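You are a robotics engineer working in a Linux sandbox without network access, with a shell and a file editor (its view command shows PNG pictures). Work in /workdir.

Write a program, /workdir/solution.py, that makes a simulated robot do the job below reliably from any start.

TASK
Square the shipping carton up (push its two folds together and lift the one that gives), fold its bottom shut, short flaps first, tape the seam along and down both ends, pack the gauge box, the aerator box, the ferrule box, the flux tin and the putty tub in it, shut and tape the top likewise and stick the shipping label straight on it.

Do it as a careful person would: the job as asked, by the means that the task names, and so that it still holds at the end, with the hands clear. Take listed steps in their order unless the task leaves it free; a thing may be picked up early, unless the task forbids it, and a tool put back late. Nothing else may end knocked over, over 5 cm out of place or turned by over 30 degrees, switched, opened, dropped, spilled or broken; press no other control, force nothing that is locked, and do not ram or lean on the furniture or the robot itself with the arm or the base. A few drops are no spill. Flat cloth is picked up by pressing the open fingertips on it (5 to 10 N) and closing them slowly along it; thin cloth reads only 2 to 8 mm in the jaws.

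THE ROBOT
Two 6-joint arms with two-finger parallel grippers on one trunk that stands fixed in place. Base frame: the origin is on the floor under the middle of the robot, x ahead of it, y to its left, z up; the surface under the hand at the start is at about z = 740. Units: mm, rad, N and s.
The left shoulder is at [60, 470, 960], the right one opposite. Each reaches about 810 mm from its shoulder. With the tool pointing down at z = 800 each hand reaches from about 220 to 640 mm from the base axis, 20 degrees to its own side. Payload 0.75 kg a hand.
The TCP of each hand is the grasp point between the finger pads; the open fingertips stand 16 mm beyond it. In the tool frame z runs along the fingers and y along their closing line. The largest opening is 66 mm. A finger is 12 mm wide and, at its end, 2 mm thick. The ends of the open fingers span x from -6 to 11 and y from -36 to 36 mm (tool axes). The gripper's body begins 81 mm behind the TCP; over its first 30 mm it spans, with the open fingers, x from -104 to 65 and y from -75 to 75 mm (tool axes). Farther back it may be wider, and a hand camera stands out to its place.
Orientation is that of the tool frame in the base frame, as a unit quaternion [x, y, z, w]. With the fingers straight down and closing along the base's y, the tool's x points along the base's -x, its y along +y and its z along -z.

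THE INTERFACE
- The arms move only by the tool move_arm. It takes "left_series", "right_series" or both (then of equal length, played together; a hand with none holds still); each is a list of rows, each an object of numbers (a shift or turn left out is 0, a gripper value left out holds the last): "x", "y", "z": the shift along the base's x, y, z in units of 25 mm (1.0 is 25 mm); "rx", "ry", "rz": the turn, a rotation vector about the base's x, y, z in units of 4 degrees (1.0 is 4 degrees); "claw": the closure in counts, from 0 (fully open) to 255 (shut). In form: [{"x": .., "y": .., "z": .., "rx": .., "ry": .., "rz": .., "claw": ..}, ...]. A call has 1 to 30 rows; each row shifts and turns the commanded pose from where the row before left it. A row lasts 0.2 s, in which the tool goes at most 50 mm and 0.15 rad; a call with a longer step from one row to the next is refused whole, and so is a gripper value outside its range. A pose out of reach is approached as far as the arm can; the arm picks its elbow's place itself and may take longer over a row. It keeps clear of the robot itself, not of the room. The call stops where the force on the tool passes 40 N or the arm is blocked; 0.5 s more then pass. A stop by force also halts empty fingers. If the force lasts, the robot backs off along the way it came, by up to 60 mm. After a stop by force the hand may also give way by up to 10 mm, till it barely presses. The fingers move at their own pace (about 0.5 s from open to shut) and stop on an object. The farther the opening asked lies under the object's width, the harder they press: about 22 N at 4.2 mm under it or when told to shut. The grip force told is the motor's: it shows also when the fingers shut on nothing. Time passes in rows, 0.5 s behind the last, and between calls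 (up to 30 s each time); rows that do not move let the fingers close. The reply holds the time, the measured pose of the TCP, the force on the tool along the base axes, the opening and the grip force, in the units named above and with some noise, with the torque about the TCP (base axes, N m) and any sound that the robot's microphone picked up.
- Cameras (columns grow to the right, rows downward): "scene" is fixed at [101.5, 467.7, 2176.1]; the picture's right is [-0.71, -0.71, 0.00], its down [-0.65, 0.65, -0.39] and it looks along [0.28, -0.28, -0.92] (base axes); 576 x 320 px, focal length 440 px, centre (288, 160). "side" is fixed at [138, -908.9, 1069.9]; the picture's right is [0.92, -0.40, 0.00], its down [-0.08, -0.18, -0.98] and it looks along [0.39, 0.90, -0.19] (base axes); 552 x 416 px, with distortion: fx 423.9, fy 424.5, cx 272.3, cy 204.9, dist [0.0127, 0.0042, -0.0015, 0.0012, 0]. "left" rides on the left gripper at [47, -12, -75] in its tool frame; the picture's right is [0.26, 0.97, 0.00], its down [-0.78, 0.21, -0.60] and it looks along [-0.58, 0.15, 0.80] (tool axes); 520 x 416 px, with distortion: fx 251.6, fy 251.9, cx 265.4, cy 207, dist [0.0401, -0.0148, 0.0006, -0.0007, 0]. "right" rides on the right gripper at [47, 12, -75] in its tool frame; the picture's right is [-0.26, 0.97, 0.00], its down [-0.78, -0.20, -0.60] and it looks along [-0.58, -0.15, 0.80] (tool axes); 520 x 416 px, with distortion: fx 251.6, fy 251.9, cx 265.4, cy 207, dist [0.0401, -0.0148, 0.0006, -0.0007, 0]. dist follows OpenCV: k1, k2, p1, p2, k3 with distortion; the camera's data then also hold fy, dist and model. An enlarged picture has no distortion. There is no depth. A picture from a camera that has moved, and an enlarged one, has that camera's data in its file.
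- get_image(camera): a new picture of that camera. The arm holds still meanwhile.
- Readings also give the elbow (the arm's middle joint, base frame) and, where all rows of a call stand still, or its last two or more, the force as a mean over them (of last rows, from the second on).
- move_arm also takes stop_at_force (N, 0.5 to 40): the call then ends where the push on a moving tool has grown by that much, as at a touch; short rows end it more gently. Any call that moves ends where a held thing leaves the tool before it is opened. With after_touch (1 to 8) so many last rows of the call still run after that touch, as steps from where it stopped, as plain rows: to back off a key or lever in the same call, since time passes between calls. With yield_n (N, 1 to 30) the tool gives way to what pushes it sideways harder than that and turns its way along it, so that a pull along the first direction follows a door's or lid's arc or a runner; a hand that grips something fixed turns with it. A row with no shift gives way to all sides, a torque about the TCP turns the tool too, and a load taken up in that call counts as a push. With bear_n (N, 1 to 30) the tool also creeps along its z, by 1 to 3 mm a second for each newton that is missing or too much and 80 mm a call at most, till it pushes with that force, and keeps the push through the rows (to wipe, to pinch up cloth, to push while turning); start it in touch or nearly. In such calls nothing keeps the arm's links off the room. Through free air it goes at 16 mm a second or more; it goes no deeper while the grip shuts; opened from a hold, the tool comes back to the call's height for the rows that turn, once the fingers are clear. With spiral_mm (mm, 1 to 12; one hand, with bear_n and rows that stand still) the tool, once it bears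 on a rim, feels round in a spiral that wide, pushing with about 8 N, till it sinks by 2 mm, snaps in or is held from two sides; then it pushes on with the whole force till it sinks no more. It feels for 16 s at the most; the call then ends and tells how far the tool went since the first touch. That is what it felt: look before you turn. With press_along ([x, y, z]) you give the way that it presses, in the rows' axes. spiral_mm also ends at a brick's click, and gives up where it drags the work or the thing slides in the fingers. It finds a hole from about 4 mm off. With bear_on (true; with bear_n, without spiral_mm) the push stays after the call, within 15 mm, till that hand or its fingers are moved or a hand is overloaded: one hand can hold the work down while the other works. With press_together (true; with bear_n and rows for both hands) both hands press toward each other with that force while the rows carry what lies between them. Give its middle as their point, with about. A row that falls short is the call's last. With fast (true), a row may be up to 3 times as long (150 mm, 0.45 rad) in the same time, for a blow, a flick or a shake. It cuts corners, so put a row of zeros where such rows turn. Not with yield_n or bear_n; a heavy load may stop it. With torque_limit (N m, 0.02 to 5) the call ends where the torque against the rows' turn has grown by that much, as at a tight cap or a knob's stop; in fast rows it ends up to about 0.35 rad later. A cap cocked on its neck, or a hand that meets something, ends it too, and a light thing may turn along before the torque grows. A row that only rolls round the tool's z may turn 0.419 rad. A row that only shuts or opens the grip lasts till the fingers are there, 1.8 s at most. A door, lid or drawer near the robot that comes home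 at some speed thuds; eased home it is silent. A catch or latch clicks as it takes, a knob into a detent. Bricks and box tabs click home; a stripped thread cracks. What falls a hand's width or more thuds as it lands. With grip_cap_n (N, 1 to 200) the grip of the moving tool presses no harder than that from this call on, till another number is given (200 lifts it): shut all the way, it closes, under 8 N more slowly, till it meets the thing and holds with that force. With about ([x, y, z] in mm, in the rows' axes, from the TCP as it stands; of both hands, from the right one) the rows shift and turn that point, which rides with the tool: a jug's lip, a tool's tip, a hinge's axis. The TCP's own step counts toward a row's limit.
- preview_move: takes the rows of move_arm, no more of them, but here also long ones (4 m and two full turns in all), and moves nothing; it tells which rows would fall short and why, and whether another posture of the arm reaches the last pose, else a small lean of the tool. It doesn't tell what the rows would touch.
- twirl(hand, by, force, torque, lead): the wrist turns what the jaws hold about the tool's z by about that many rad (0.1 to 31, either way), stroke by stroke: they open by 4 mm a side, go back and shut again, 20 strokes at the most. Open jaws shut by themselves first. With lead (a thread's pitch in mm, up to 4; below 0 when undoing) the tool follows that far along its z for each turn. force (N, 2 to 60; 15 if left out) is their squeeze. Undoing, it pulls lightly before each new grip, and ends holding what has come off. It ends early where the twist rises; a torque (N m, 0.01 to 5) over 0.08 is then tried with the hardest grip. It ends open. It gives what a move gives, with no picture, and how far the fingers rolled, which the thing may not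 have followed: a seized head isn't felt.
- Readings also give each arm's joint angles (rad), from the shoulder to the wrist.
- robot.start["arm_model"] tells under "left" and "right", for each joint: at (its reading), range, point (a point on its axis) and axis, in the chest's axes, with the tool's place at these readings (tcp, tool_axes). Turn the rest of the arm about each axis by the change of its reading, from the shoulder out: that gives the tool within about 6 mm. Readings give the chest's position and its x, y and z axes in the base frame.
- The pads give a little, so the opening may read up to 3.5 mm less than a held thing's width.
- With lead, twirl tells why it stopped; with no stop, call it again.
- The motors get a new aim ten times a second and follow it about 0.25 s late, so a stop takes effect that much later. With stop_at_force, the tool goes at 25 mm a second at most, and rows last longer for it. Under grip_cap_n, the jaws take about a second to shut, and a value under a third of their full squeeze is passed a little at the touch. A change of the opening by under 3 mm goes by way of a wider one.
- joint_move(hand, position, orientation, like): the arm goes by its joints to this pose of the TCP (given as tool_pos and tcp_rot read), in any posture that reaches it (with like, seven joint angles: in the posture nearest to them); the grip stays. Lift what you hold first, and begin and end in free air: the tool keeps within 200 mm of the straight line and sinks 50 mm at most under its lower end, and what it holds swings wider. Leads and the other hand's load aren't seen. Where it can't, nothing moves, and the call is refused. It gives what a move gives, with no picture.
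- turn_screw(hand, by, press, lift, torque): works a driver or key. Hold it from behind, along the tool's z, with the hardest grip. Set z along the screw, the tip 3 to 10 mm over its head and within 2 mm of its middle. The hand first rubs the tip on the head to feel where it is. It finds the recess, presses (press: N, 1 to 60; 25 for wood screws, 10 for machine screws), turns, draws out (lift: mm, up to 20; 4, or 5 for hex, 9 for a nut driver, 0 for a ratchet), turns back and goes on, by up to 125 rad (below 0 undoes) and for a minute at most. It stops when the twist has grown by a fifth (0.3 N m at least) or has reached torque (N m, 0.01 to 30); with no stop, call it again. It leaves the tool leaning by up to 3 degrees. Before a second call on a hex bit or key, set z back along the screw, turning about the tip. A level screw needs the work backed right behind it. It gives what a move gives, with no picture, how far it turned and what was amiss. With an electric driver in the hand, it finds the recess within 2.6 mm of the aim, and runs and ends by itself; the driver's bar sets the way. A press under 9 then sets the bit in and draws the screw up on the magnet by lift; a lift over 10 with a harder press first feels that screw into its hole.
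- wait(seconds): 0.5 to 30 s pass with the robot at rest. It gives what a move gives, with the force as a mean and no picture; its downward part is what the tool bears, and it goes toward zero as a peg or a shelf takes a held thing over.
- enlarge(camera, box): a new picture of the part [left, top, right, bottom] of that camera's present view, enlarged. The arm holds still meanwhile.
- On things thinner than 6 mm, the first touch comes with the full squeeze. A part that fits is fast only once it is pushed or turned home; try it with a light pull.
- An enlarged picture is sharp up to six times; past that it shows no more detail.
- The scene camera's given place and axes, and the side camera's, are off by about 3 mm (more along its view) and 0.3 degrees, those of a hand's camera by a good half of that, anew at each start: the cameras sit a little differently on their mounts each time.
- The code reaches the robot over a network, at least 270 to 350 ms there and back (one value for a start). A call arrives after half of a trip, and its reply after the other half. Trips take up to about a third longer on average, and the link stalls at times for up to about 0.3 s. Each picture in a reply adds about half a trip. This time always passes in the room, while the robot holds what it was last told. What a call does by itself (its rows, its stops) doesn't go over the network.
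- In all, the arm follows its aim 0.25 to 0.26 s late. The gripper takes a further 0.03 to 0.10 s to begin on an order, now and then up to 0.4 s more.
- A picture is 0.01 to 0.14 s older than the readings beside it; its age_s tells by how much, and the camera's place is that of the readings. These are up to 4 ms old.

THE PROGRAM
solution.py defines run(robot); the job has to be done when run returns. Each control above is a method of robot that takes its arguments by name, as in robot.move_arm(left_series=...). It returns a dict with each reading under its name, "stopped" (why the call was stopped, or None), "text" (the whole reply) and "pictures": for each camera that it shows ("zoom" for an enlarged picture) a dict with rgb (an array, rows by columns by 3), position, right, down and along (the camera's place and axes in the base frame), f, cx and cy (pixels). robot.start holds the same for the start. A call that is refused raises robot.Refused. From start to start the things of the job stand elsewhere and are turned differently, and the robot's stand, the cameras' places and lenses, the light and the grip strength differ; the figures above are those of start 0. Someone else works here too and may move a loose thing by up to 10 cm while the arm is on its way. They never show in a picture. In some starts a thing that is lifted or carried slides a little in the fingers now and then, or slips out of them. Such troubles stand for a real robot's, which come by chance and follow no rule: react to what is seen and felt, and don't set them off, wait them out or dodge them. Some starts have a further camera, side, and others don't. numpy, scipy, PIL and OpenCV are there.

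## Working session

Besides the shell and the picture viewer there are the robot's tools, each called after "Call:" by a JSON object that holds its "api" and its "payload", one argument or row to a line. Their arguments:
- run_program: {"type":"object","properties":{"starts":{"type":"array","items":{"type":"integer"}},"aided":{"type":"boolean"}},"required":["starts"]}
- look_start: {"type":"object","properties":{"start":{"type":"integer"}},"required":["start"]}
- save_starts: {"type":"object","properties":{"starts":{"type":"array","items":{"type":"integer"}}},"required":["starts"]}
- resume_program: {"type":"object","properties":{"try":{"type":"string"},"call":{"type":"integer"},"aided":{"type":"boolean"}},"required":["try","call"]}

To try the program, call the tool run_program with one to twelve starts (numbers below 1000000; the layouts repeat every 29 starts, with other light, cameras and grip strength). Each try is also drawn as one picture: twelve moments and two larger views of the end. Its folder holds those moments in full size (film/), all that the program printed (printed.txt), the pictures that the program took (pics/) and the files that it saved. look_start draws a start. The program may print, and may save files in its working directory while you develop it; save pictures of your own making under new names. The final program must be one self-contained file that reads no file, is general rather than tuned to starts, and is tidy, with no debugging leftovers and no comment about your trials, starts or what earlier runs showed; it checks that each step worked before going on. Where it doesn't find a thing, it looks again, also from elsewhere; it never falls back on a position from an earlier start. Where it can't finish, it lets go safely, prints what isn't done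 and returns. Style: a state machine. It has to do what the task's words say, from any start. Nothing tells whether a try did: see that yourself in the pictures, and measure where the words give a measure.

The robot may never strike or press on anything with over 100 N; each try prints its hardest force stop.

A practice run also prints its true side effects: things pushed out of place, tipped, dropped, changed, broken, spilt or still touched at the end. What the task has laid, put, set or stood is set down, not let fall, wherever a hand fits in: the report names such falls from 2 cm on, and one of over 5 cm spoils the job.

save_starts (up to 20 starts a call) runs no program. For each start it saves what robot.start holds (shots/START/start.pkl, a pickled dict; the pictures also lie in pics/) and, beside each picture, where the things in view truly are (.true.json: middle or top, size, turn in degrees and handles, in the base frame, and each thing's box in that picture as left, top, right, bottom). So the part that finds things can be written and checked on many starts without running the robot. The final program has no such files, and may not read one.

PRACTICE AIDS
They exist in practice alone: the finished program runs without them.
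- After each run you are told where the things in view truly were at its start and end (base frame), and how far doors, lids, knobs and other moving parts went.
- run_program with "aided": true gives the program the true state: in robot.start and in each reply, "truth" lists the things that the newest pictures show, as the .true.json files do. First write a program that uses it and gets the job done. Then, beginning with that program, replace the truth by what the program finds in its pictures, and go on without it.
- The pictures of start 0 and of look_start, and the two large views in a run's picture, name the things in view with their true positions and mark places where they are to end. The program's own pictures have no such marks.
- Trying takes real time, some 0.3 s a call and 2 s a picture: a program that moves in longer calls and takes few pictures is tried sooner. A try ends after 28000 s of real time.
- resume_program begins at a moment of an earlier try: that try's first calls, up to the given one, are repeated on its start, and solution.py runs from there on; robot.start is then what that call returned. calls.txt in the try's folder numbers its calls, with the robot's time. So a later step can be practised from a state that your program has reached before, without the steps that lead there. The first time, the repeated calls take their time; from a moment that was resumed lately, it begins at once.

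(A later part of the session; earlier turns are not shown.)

View /workdir/m.png

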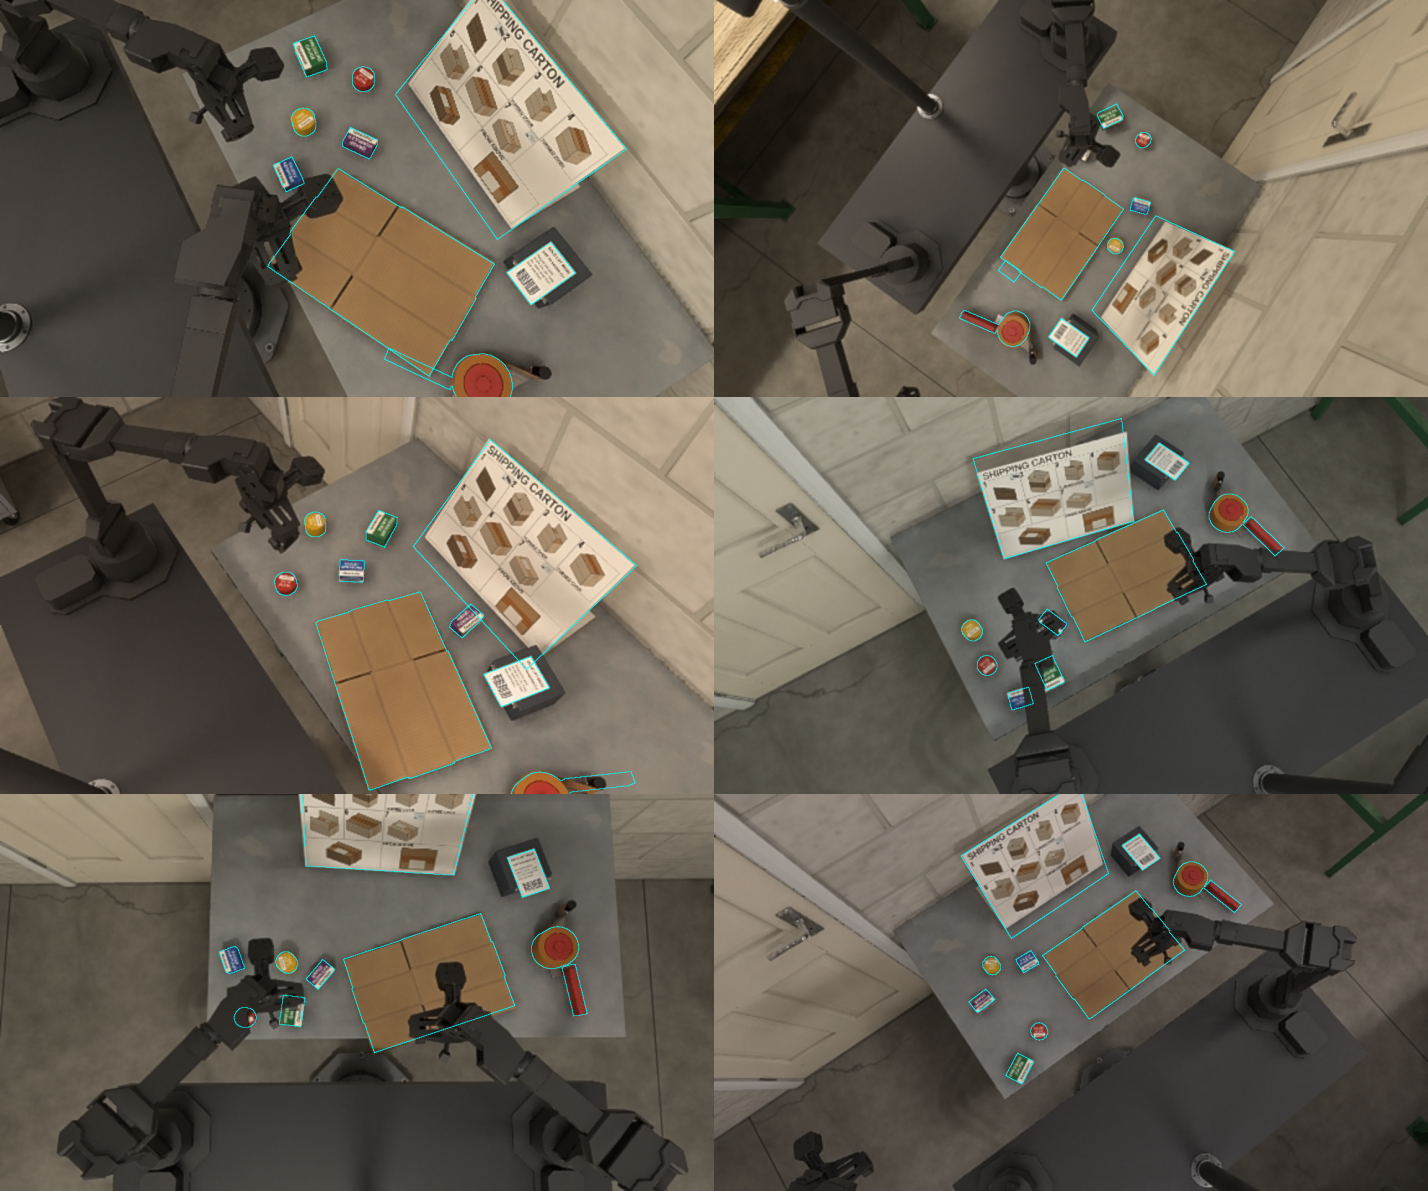

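```bash
cd /workdir; ls; wc -l fin/*
```

```text
__pycache__
cal.pkl
data
dry.py
dryr.py
exp
fin
last.sh
m.png
m0.png
m1.png
m2.png
mk.sh
mk2.sh
mont.py
pics
runs
shots
solution.py
src
start0
t1.py
t10.py
t11.py
t12.py
t13.py
t14.py
t15.py
t16.py
t17.py
t18.py
t19.py
t2.py
t20.py
t21.py
t22.py
t23.py
t24.py
t3.py
t4.py
t5.py
t6.py
t7.py
t8.py
t9.py
t_look.py
tl.py
vl.py
  125 fin/a_base.py
   99 fin/b_kin.py
  263 fin/c_rig.py
   93 fin/d_things.py
   62 fin/dev.py
  180 fin/e_sight.py
  121 fin/k_tape.py
   50 fin/l_label.py
  993 total
```

```bash
cd /workdir; cat fin/a_base.py fin/b_kin.py fin/c_rig.py
```

```text
import copy
import itertools
import math
from collections import namedtuple

import cv2
import numpy as np
from scipy.ndimage import map_coordinates
from scipy.optimize import least_squares
from scipy.spatial.transform import Rotation

# ---------------------------------------------------------------- geometry (mm, degrees, N)

TABLE = 740.0
SIDES = LEFT, RIGHT = 'left', 'right'
SIGN = {LEFT: 1.0, RIGHT: -1.0}
X, Y, Z = np.eye(3)
ZERO = np.zeros(3)
TIP = 16.0 * Z
CUBE = np.array(list(itertools.product((-1.0, 1.0), repeat=3)))

# Where a hand is to be, the force it is to push with there, and its opening (None: as it is).
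Pose = namedtuple('Pose', 'p R push gap', defaults=(ZERO, None))
Box = namedtuple('Box', 'centre R half')


class Trouble(Exception):
    """A step did not go as planned."""


def vec(*a):
    return np.array(a, float)


def norm(v):
    return float(np.linalg.norm(v))


def unit(v):
    return np.asarray(v, float) / norm(v)


def sin(deg):
    return math.sin(math.radians(deg))


def cos(deg):
    return math.cos(math.radians(deg))


def heading(deg):
    return vec(cos(deg), sin(deg), 0)


def bearing(v):
    return math.degrees(math.atan2(v[1], v[0]))


def wrap(deg, period=360):
    return (deg + period / 2) % period - period / 2


def level(p, z):
    return vec(p[0], p[1], z)


def spin(w):
    """The rotation by the vector w (rad)."""
    return cv2.Rodrigues(np.asarray(w, float))[0]


def rot(axis, deg):
    return spin(unit(axis) * math.radians(deg))


def turn_between(A, B):
    """The rotation vector (rad) that takes A to B."""
    return Rotation.from_matrix(B @ A.T).as_rotvec()


def angle(A, B):
    return math.degrees(math.acos(np.clip((np.trace(B @ A.T) - 1) / 2, -1, 1)))


def aim(z, y=None, x=None):
    """The tool's orientation with the fingers along z and the closing line near y, or its x near x."""
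    z = unit(z)
    x = unit(np.cross(np.cross(z, x) if y is None else y, z))
    return np.column_stack([x, np.cross(z, x), z])


def lean(way, dip):
    """Fingers pointing along a level direction and down by dip, closing level, the camera below."""
    return aim(way * cos(dip) - Z * sin(dip), x=-way * sin(dip) - Z * cos(dip))


def touch(point, R, tip=TIP, push=ZERO, gap=None):
    """The pose that brings a point of the tool to a point of the room."""
    return Pose(point - R @ np.asarray(tip, float), R, push, gap)


def shifted(pose, by):
    return Pose(pose.p + by, pose.R, ZERO, pose.gap)


def blend(a, b, t, point=ZERO):
    """The pose at t on the way from a to b, on which the given point of the tool goes straight."""
    R = spin(turn_between(a.R, b.R) * t) @ a.R
    p = (a.p + a.R @ point) * (1 - t) + (b.p + b.R @ point) * t - R @ point
    return Pose(p, R, a.push * (1 - t) + b.push * t, b.gap)


def upright(centre, yaw, size):
    return Box(np.asarray(centre, float), rot(Z, yaw), np.asarray(size, float) / 2)


def corners(box):
    return box.centre + (CUBE * box.half) @ box.R.T


def distance(points, box):
    """Signed distance of points from a box."""
    q = np.abs((points - box.centre) @ box.R) - box.half
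    return np.linalg.norm(np.maximum(q, 0), axis=-1) + np.minimum(q.max(-1), 0)


# ---------------------------------------------------------------- the arm's shape and joints (rad)

UPPER, UPPER_BEND, FORE, HAND = 305.9, 0.1974, 300.0, 199.7
Q_MIN = vec(-3.054, -1.815, 0.035, -3.054, -1.833, -3.054)
Q_MAX = vec(3.054, 1.222, 3.107, 3.054, 2.199, 3.054)
TRUNK = upright((0, 0, 410), 0, (310, 1200, 820))
# Balls (x, y, z, radius) that fill a finger, from its pad outward, and the rest of the hand.
FINGER_BALLS = np.array([[2.5, 1, 10, 6], [1, 2, -12, 13], [0, 4, -46, 25]], float)
HAND_BALLS = np.array([[x, y, -85, 17] for x in (-14, 14) for y in (-58, -29, 0, 29, 58)]
                      + [[0, 0, -125, 35], [0, 0, -165, 35], [0, 0, -200, 42],
                         [-55, 0, -107, 27], [-86, 0, -107, 27], [47, 0, -78, 22]], float)


def shoulder(h):
    return vec(60, 470 * SIGN[h], 960)


def about_y(a):
    c, s = math.cos(a), math.sin(a)
    return np.array([[c, 0, s], [0, 1, 0], [-s, 0, c]])


def about_z(a):
    c, s = math.cos(a), math.sin(a)
    return np.array([[c, -s, 0], [s, c, 0], [0, 0, 1]])


def forward(h, q):
    """The TCP, the tool's orientation, the joints' axes and a point on each of them."""
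    m, s = -SIGN[h], shoulder(h)
    A = about_z(m * q[0])
    elbow = s + A @ about_y(q[1] + UPPER_BEND)[:, 2] * UPPER
    B = A @ about_y(q[1] + q[2])
    wrist = elbow + B[:, 2] * FORE
    C = B @ about_z(m * q[3])
    R = C @ about_y(q[4]) @ about_z(m * q[5])
    axes = np.array([m * Z, A[:, 1], A[:, 1], m * B[:, 2], C[:, 1], m * R[:, 2]])
    return wrist + R[:, 2] * HAND, R, axes, np.array([s, s, elbow, wrist, wrist, wrist])


def postures(h, pose):
    """The two sets of joint angles for a pose; the arm is stretched where the pose is too far."""
    m = -SIGN[h]
    w = pose.p - pose.R[:, 2] * HAND - shoulder(h)
    d = min(max(norm(w), 60), UPPER + FORE - 0.5)
    yaw, slope = math.atan2(w[1], w[0]), math.atan2(math.hypot(w[0], w[1]), w[2])
    upper = slope - math.acos((d * d + UPPER ** 2 - FORE ** 2) / (2 * d * UPPER))
    fore = slope + math.acos((d * d + FORE ** 2 - UPPER ** 2) / (2 * d * FORE))
    W = (about_z(yaw) @ about_y(fore)).T @ pose.R
    return [vec(m * yaw, upper - UPPER_BEND, fore - upper + UPPER_BEND, m * math.atan2(k * W[1, 2], k * W[0, 2]),
                k * math.acos(min(max(W[2, 2], -1), 1)), m * math.atan2(k * W[2, 1], -k * W[2, 0])) for k in (1, -1)]


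def posture_near(h, pose, q):
    return min((q + wrap(k - q, 2 * math.pi) for k in postures(h, pose)), key=lambda k: np.abs(k - q).sum())


def slack(q):
    """How far a posture is from the joints' ends, a stretched elbow and a straight wrist."""
    return min((q - Q_MIN).min(), (Q_MAX - q).min(), abs(q[4]) - 0.1, q[2] - 0.45)


def trace(h, poses, q):
    """The postures, from one near q on, that lead the hand through the poses."""
    found = [posture_near(h, poses[0], q)]
    for a, b in zip(poses, poses[1:]):
        n = 1 + int(max(norm(b.p - a.p) / 40, angle(a.R, b.R) / 10))
        for i in range(1, n + 1):
            found.append(posture_near(h, b if i == n else blend(a, b, i / n), found[-1]))
    return found


def ease(way):
    """The least slack along a list of postures; below zero where the arm cannot follow it."""
    swing = np.abs(np.diff(way, axis=0)).max(initial=0)
    return min(min(map(slack, way)), 0.9 - swing)


def hand_balls(pose, gap, held=()):
    fingers = [(FINGER_BALLS + vec(0, gap / 2, 0, 0)) * vec(1, side, 1, 1) for side in (1, -1)]
    balls = np.vstack([*fingers, HAND_BALLS, *held])
    return np.column_stack([pose.p + balls[:, :3] @ pose.R.T, balls[:, 3]])


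def arm_balls(h, q, gap, held=()):
    p, R, _, joints = forward(h, q)
    forearm = [[*(joints[2] * t + joints[3] * (1 - t)), 38] for t in (0.2, 0.4, 0.6, 0.8, 1.0)]
    return np.vstack([hand_balls(Pose(p, R), gap, held), forearm])


def clearance(balls, boxes, others=None):
    """The least distance of balls from boxes and from other balls."""
    least = min([(distance(balls[:, :3], box) - balls[:, 3]).min() for box in boxes], default=1000.0)
    if others is not None:
        apart = np.linalg.norm(balls[:, None, :3] - others[:, :3], axis=2) - balls[:, 3:] - others[:, 3]
        least = min(least, apart.min())
    return least


# ---------------------------------------------------------------- moving the arms

LAG = np.radians([0.3, 0.6, 0.5, 0.22, 0.18, 0.28])   # by which friction keeps each joint behind its aim
STIFFNESS = vec(70, 220, 220, 35, 65, 12) * 1000      # N mm / rad
SAG = (3.6, 4.0, 5.0)                                 # weight of upper arm, forearm and hand that the motors leave
OPEN = 66.0


class Arm:
    """One arm: what it reads, how far that is off, and what it was last told."""

    def __init__(self, side, reply):
        self.side = side
        self.error = np.zeros(9)   # of the joints' readings (degrees) and of the shoulder's place
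        self.let_go()
        self.read(reply)
        self.gap = self.width
        self.restart()

    def let_go(self):
        self.point, self.weight, self.held = TIP, 0.0, ()

    def read(self, reply):
        h = self.side
        self.joints = np.array(reply[h + '_joint angles'], float)[[0, 1, 3, 4, 5, 6]]
        self.reading = Pose(np.array(reply[h + '_tool_pos'], float),
                            Rotation.from_quat(reply[h + '_tcp_rot']).as_matrix())
        self.width = reply[h + '_gripper_width']

    def correct(self, pose, joints, error=None):
        """The true pose of something that rides on the hand, from the pose read for it."""
        error = self.error if error is None else error
        p0, R0 = forward(self.side, joints)[:2]
        p1, R1 = forward(self.side, joints + np.radians(error[:6]))[:2]
        D = R1 @ R0.T
        return Pose(p1 + error[6:] + D @ (pose.p - p0), D @ pose.R)

    def pose(self):
        return self.correct(self.reading, self.joints)

    def miss(self):
        """From where the tool's working point is to where it should be."""
        now = self.pose()
        return self.goal.p - now.p + (self.goal.R - now.R) @ self.point

    def restart(self):
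        """The robot has made the measured pose the commanded one."""
        self.told, self.goal = self.reading, self.pose()
        self.q = self.joints + np.radians(self.error[:6])
        self.trim, self.play = np.zeros(3), np.zeros(6)

    def balls(self, q=None):
        return arm_balls(self.side, self.q if q is None else q, self.gap, self.held)

    def command(self, pose):
        """The pose to ask for so that the soft arm gets to this one and pushes as wanted."""
        q = posture_near(self.side, Pose(pose.p + self.trim - self.error[6:], pose.R), self.q)
        self.play = np.clip(self.play + (q - self.q) / math.radians(0.4), -1, 1)
        self.q = q
        p, R, axes, joints = forward(self.side, q)
        torque = np.cross(axes, p + R @ self.point - joints) @ pose.push
        loads = [((joints[1] + joints[2]) / 2, SAG[0], 2), ((joints[2] + joints[3]) / 2, SAG[1], 3),
                 (joints[3] + 90 * R[:, 2], SAG[2], 6), (p + R @ self.point / 2, self.weight, 6)]
        for centre, weight, n in loads:
            torque[:n] += np.cross(axes[:n], centre - joints[:n])[:, 2] * weight
        return Pose(*forward(self.side, q - np.radians(self.error[:6]) + LAG * self.play + torque / STIFFNESS)[:2])

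    def row(self, pose):
        """The next row of move_arm on the way to a pose."""
        want = self.command(pose)
        shift, turn = want.p - self.told.p, turn_between(self.told.R, want.R)
        shift *= min(1, 49 / (norm(shift) + 1e-9))
        turn *= min(1, 0.148 / (norm(turn) + 1e-9))
        self.told, self.goal = Pose(self.told.p + shift, spin(turn) @ self.told.R), pose
        row = dict(zip(('x', 'y', 'z', 'rx', 'ry', 'rz'), map(float, [*shift / 25, *np.degrees(turn) / 4])))
        if pose.gap is not None and abs(pose.gap - self.gap) > 3:
            row['claw'], self.gap = claw(pose.gap), pose.gap
        return row


def claw(gap):
    return round(255 * (1 - min(max(gap, 0), OPEN) / OPEN))


class Rig:
    """Both arms and the cameras; `room` holds the boxes that free moves keep away from."""

    def __init__(self, robot):
        self.robot = robot
        self.arm = {h: Arm(h, robot.start) for h in SIDES}
        self.room = {'trunk': TRUNK, 'table': upright((600, 0, TABLE - 200), 0, (800, 1500, 400))}
        self.heard = []

    def call(self, name, **arguments):
        reply = getattr(self.robot, name)(**arguments)
        for arm in self.arm.values():
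            if arm.side + '_tool_pos' in reply:
                arm.read(reply)
        self.heard += [line[7:] for line in reply['text'].split('\n') if line.startswith('heard')]
        return reply

    def send(self, series):
        """Plays rows; says why they were cut short, if they were."""
        for i in range(0, len(next(iter(series.values()))), 30):
            reply = self.call('move_arm', **{h + '_series': rows[i:i + 30] for h, rows in series.items()})
            why = reply['stopped'] or ('out of reach' if 'out of reach' in reply['text'] else None)
            if why:
                idle = {h: arm.goal for h, arm in self.arm.items() if h not in series and norm(arm.goal.push) > 0}
                for h, arm in self.arm.items():
                    if reply['stopped'] or h in series:
                        arm.restart()
                if idle and reply['stopped']:
                    self.move(idle)
                return why
        return None

    def move(self, paths, step=35, turn=7, still=0, must=True):
        """Leads each hand through its poses, the two in step, by at most step mm and turn degrees a row."""
        paths = {h: [path] if isinstance(path, Pose) else path for h, path in paths.items()}
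        series = {h: [] for h in paths}
        for i in range(max(map(len, paths.values()))):
            legs = {h: (self.arm[h].goal, path[min(i, len(path) - 1)], self.arm[h].gap) for h, path in paths.items()}
            n = max(1, *(math.ceil(max((norm(b.p - a.p) + 1.5 * norm(b.push - a.push)) / step, angle(a.R, b.R) / turn))
                         for a, b, _ in legs.values()))
            for h, (a, b, gap) in legs.items():
                stages = 0 if b.gap is None else max(1, int(abs(b.gap - gap) / 5))
                for k in range(1, n + 1):
                    opening = gap + (b.gap - gap) * (k * stages // n) / stages if stages else None
                    series[h].append(self.arm[h].row(blend(a, b, k / n, self.arm[h].point)._replace(gap=opening)))
        why = self.send({h: rows + [{}] * still for h, rows in series.items()})
        if why and must:
            raise Trouble('a move was cut short: ' + why[:90])
        return not why

    def go(self, h, *poses, **pace):
        return self.move({h: list(poses)}, **pace)

    def shift(self, h, by, **pace):
        return self.go(h, shifted(self.arm[h].goal, by), **pace)

    def settle(self, *hands, rounds=2, within=1.5):
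        """Takes out what the free hands are still off their aim."""
        for _ in range(rounds):
            off = [h for h in hands if norm(self.arm[h].miss()) > within]
            if not off:
                return
            for h in off:
                self.nudge(h, self.arm[h].miss())
            self.move({h: self.arm[h].goal for h in off}, still=1)

    def nudge(self, h, by):
        trim = self.arm[h].trim + by
        self.arm[h].trim = trim * min(1, 30 / (norm(trim) + 1e-9))

    def follow(self, paths, **pace):
        """Like move, but makes up after each pose for what the work has held the hands back by."""
        before = {h: self.arm[h].trim for h in paths}
        for i in range(max(map(len, paths.values()))):
            poses = {h: path[min(i, len(path) - 1)] for h, path in paths.items()}
            if not self.move(poses, must=False, **pace):
                self.move(poses, **pace)
            for h in paths:
                self.nudge(h, 0.6 * self.arm[h].miss())
        for h in paths:
            self.arm[h].trim = before[h]

    def grip(self, gaps):
        """Opens or shuts resting hands; a gap of zero grips hard."""
        for h, gap in gaps.items():
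            self.arm[h].gap = gap
        self.send({h: [{'claw': claw(gap)}, {}, {}] for h, gap in gaps.items()})

    def wait(self, seconds):
        self.call('wait', seconds=seconds)

    def obstacles(self, but=()):
        return [box for name, box in self.room.items() if name not in but]

    def rate(self, h, poses, but=None):
        """The best posture to begin the poses in, and a mark for them that is above zero if they can be done."""
        best = None
        for q in postures(h, poses[0]):
            way = trace(h, poses, q)
            mark = min(ease(way), 0.3)
            if but is not None and mark > 0:
                gap = OPEN if poses[0].gap is None else poses[0].gap
                balls = np.vstack([arm_balls(h, k, gap, self.arm[h].held) for k in way])
                mark = min(mark, clearance(balls, self.obstacles(but)) / 60)
            mark *= 1 - 0.03 * np.abs(q - self.arm[h].q).sum() * np.sign(mark)
            if best is None or mark > best[0]:
                best = mark, q
        return best

    def enter(self, h, *plans, but=None):
        """Goes through free air to the first pose of the best plan, and tells which that is."""
        marks = [self.rate(h, plan, but) for plan in plans]
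        i = max(range(len(plans)), key=lambda k: marks[k][0])
        if marks[i][0] < -0.08:
            raise Trouble(f'the {h} arm has no good way to do the next move')
        self.travel(h, marks[i][1], plans[i][0].gap)
        return i

    def routes(self, h, q):
        """Lists of postures from the present one to q, the shorter ones first."""
        def raised(k, by):
            p, R = forward(h, k)[:2]
            inward = unit(level(shoulder(h) - p, 0))
            for back in (0, 40, 80, 120):
                high = posture_near(h, Pose(p + by * Z + back * inward, R), k)
                if high[2] > 0.5 and np.abs(high - k).max() < 1.2 and (np.clip(high, Q_MIN, Q_MAX) == high).all():
                    return high
            return k - vec(0, by / 450, 0, 0, 0, 0)

        now = self.arm[h].q
        yield [now, q]
        for a, b in sorted(itertools.product((0, 70, 150, 250), repeat=2), key=sum)[1:]:
            yield [now, raised(now, a), raised(q, b), q]
        for a, yaw in itertools.product((70, 150), ((now[0] + q[0]) / 2, 0.2)):
            start, end = raised(now, a), raised(q, a)
            yield [now, start, vec(yaw, -0.6, 1.9, *start[3:]), vec(yaw, -0.6, 1.9, *end[3:]), end, q]

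    def travel(self, h, q, gap=None):
        """Takes the arm to a posture by a way that keeps clear of the room and of the other arm."""
        arm, other, boxes = self.arm[h], self.arm[LEFT if h == RIGHT else RIGHT].balls(), self.obstacles()
        ends = [clearance(arm.balls(k), boxes, other) for k in (arm.q, q)]
        best = None
        for route in self.routes(h, q):
            way = [a + (b - a) * t for a, b in zip(route, route[1:])
                   for t in np.linspace(0, 1, 1 + math.ceil(max(np.abs(b - a)[:3].max() / 0.07, np.abs(b - a).max() / 0.1)))[1:]]
            room = [clearance(arm.balls(k), boxes, other) - min(25, ends[0] + 4 * i, ends[1] + 4 * (len(way) - 1 - i))
                    for i, k in enumerate(way)]
            if best is None or min(room, default=0) > best[0]:
                best = min(room, default=0), way
            if best[0] > -3:
                break
        if best[0] < -20:
            raise Trouble(f'no free way for the {h} arm')
        arm.trim = np.zeros(3)
        poses = [Pose(p + arm.error[6:], R) for p, R, _, _ in (forward(h, k) for k in best[1] or [q])]
        poses[-1] = poses[-1]._replace(gap=gap)
        arrived = self.go(h, *poses, step=48, turn=8.4, must=False)
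        if not arrived or np.abs(arm.joints - q).max() > 0.5:
            self.jump(h, poses[-1], q)

    def jump(self, h, pose, q):
        """Lets the robot itself find the way to a posture."""
        arm = self.arm[h]
        arm.q = q
        want = arm.command(pose)
        try:
            reply = self.call('joint_move', hand=h, position=want.p.tolist(), like=np.insert(q, 2, 0).tolist(),
                              orientation=Rotation.from_matrix(want.R).as_quat().tolist())
        except self.robot.Refused as refusal:
            arm.q = arm.joints + np.radians(arm.error[:6])
            raise Trouble(f'the {h} arm cannot get there: {refusal}')
        arm.told, arm.goal = want, pose
        if reply['stopped']:
            for each in self.arm.values():
                each.restart()
            raise Trouble('a move was cut short: ' + reply['stopped'][:90])
        self.go(h, pose)
```

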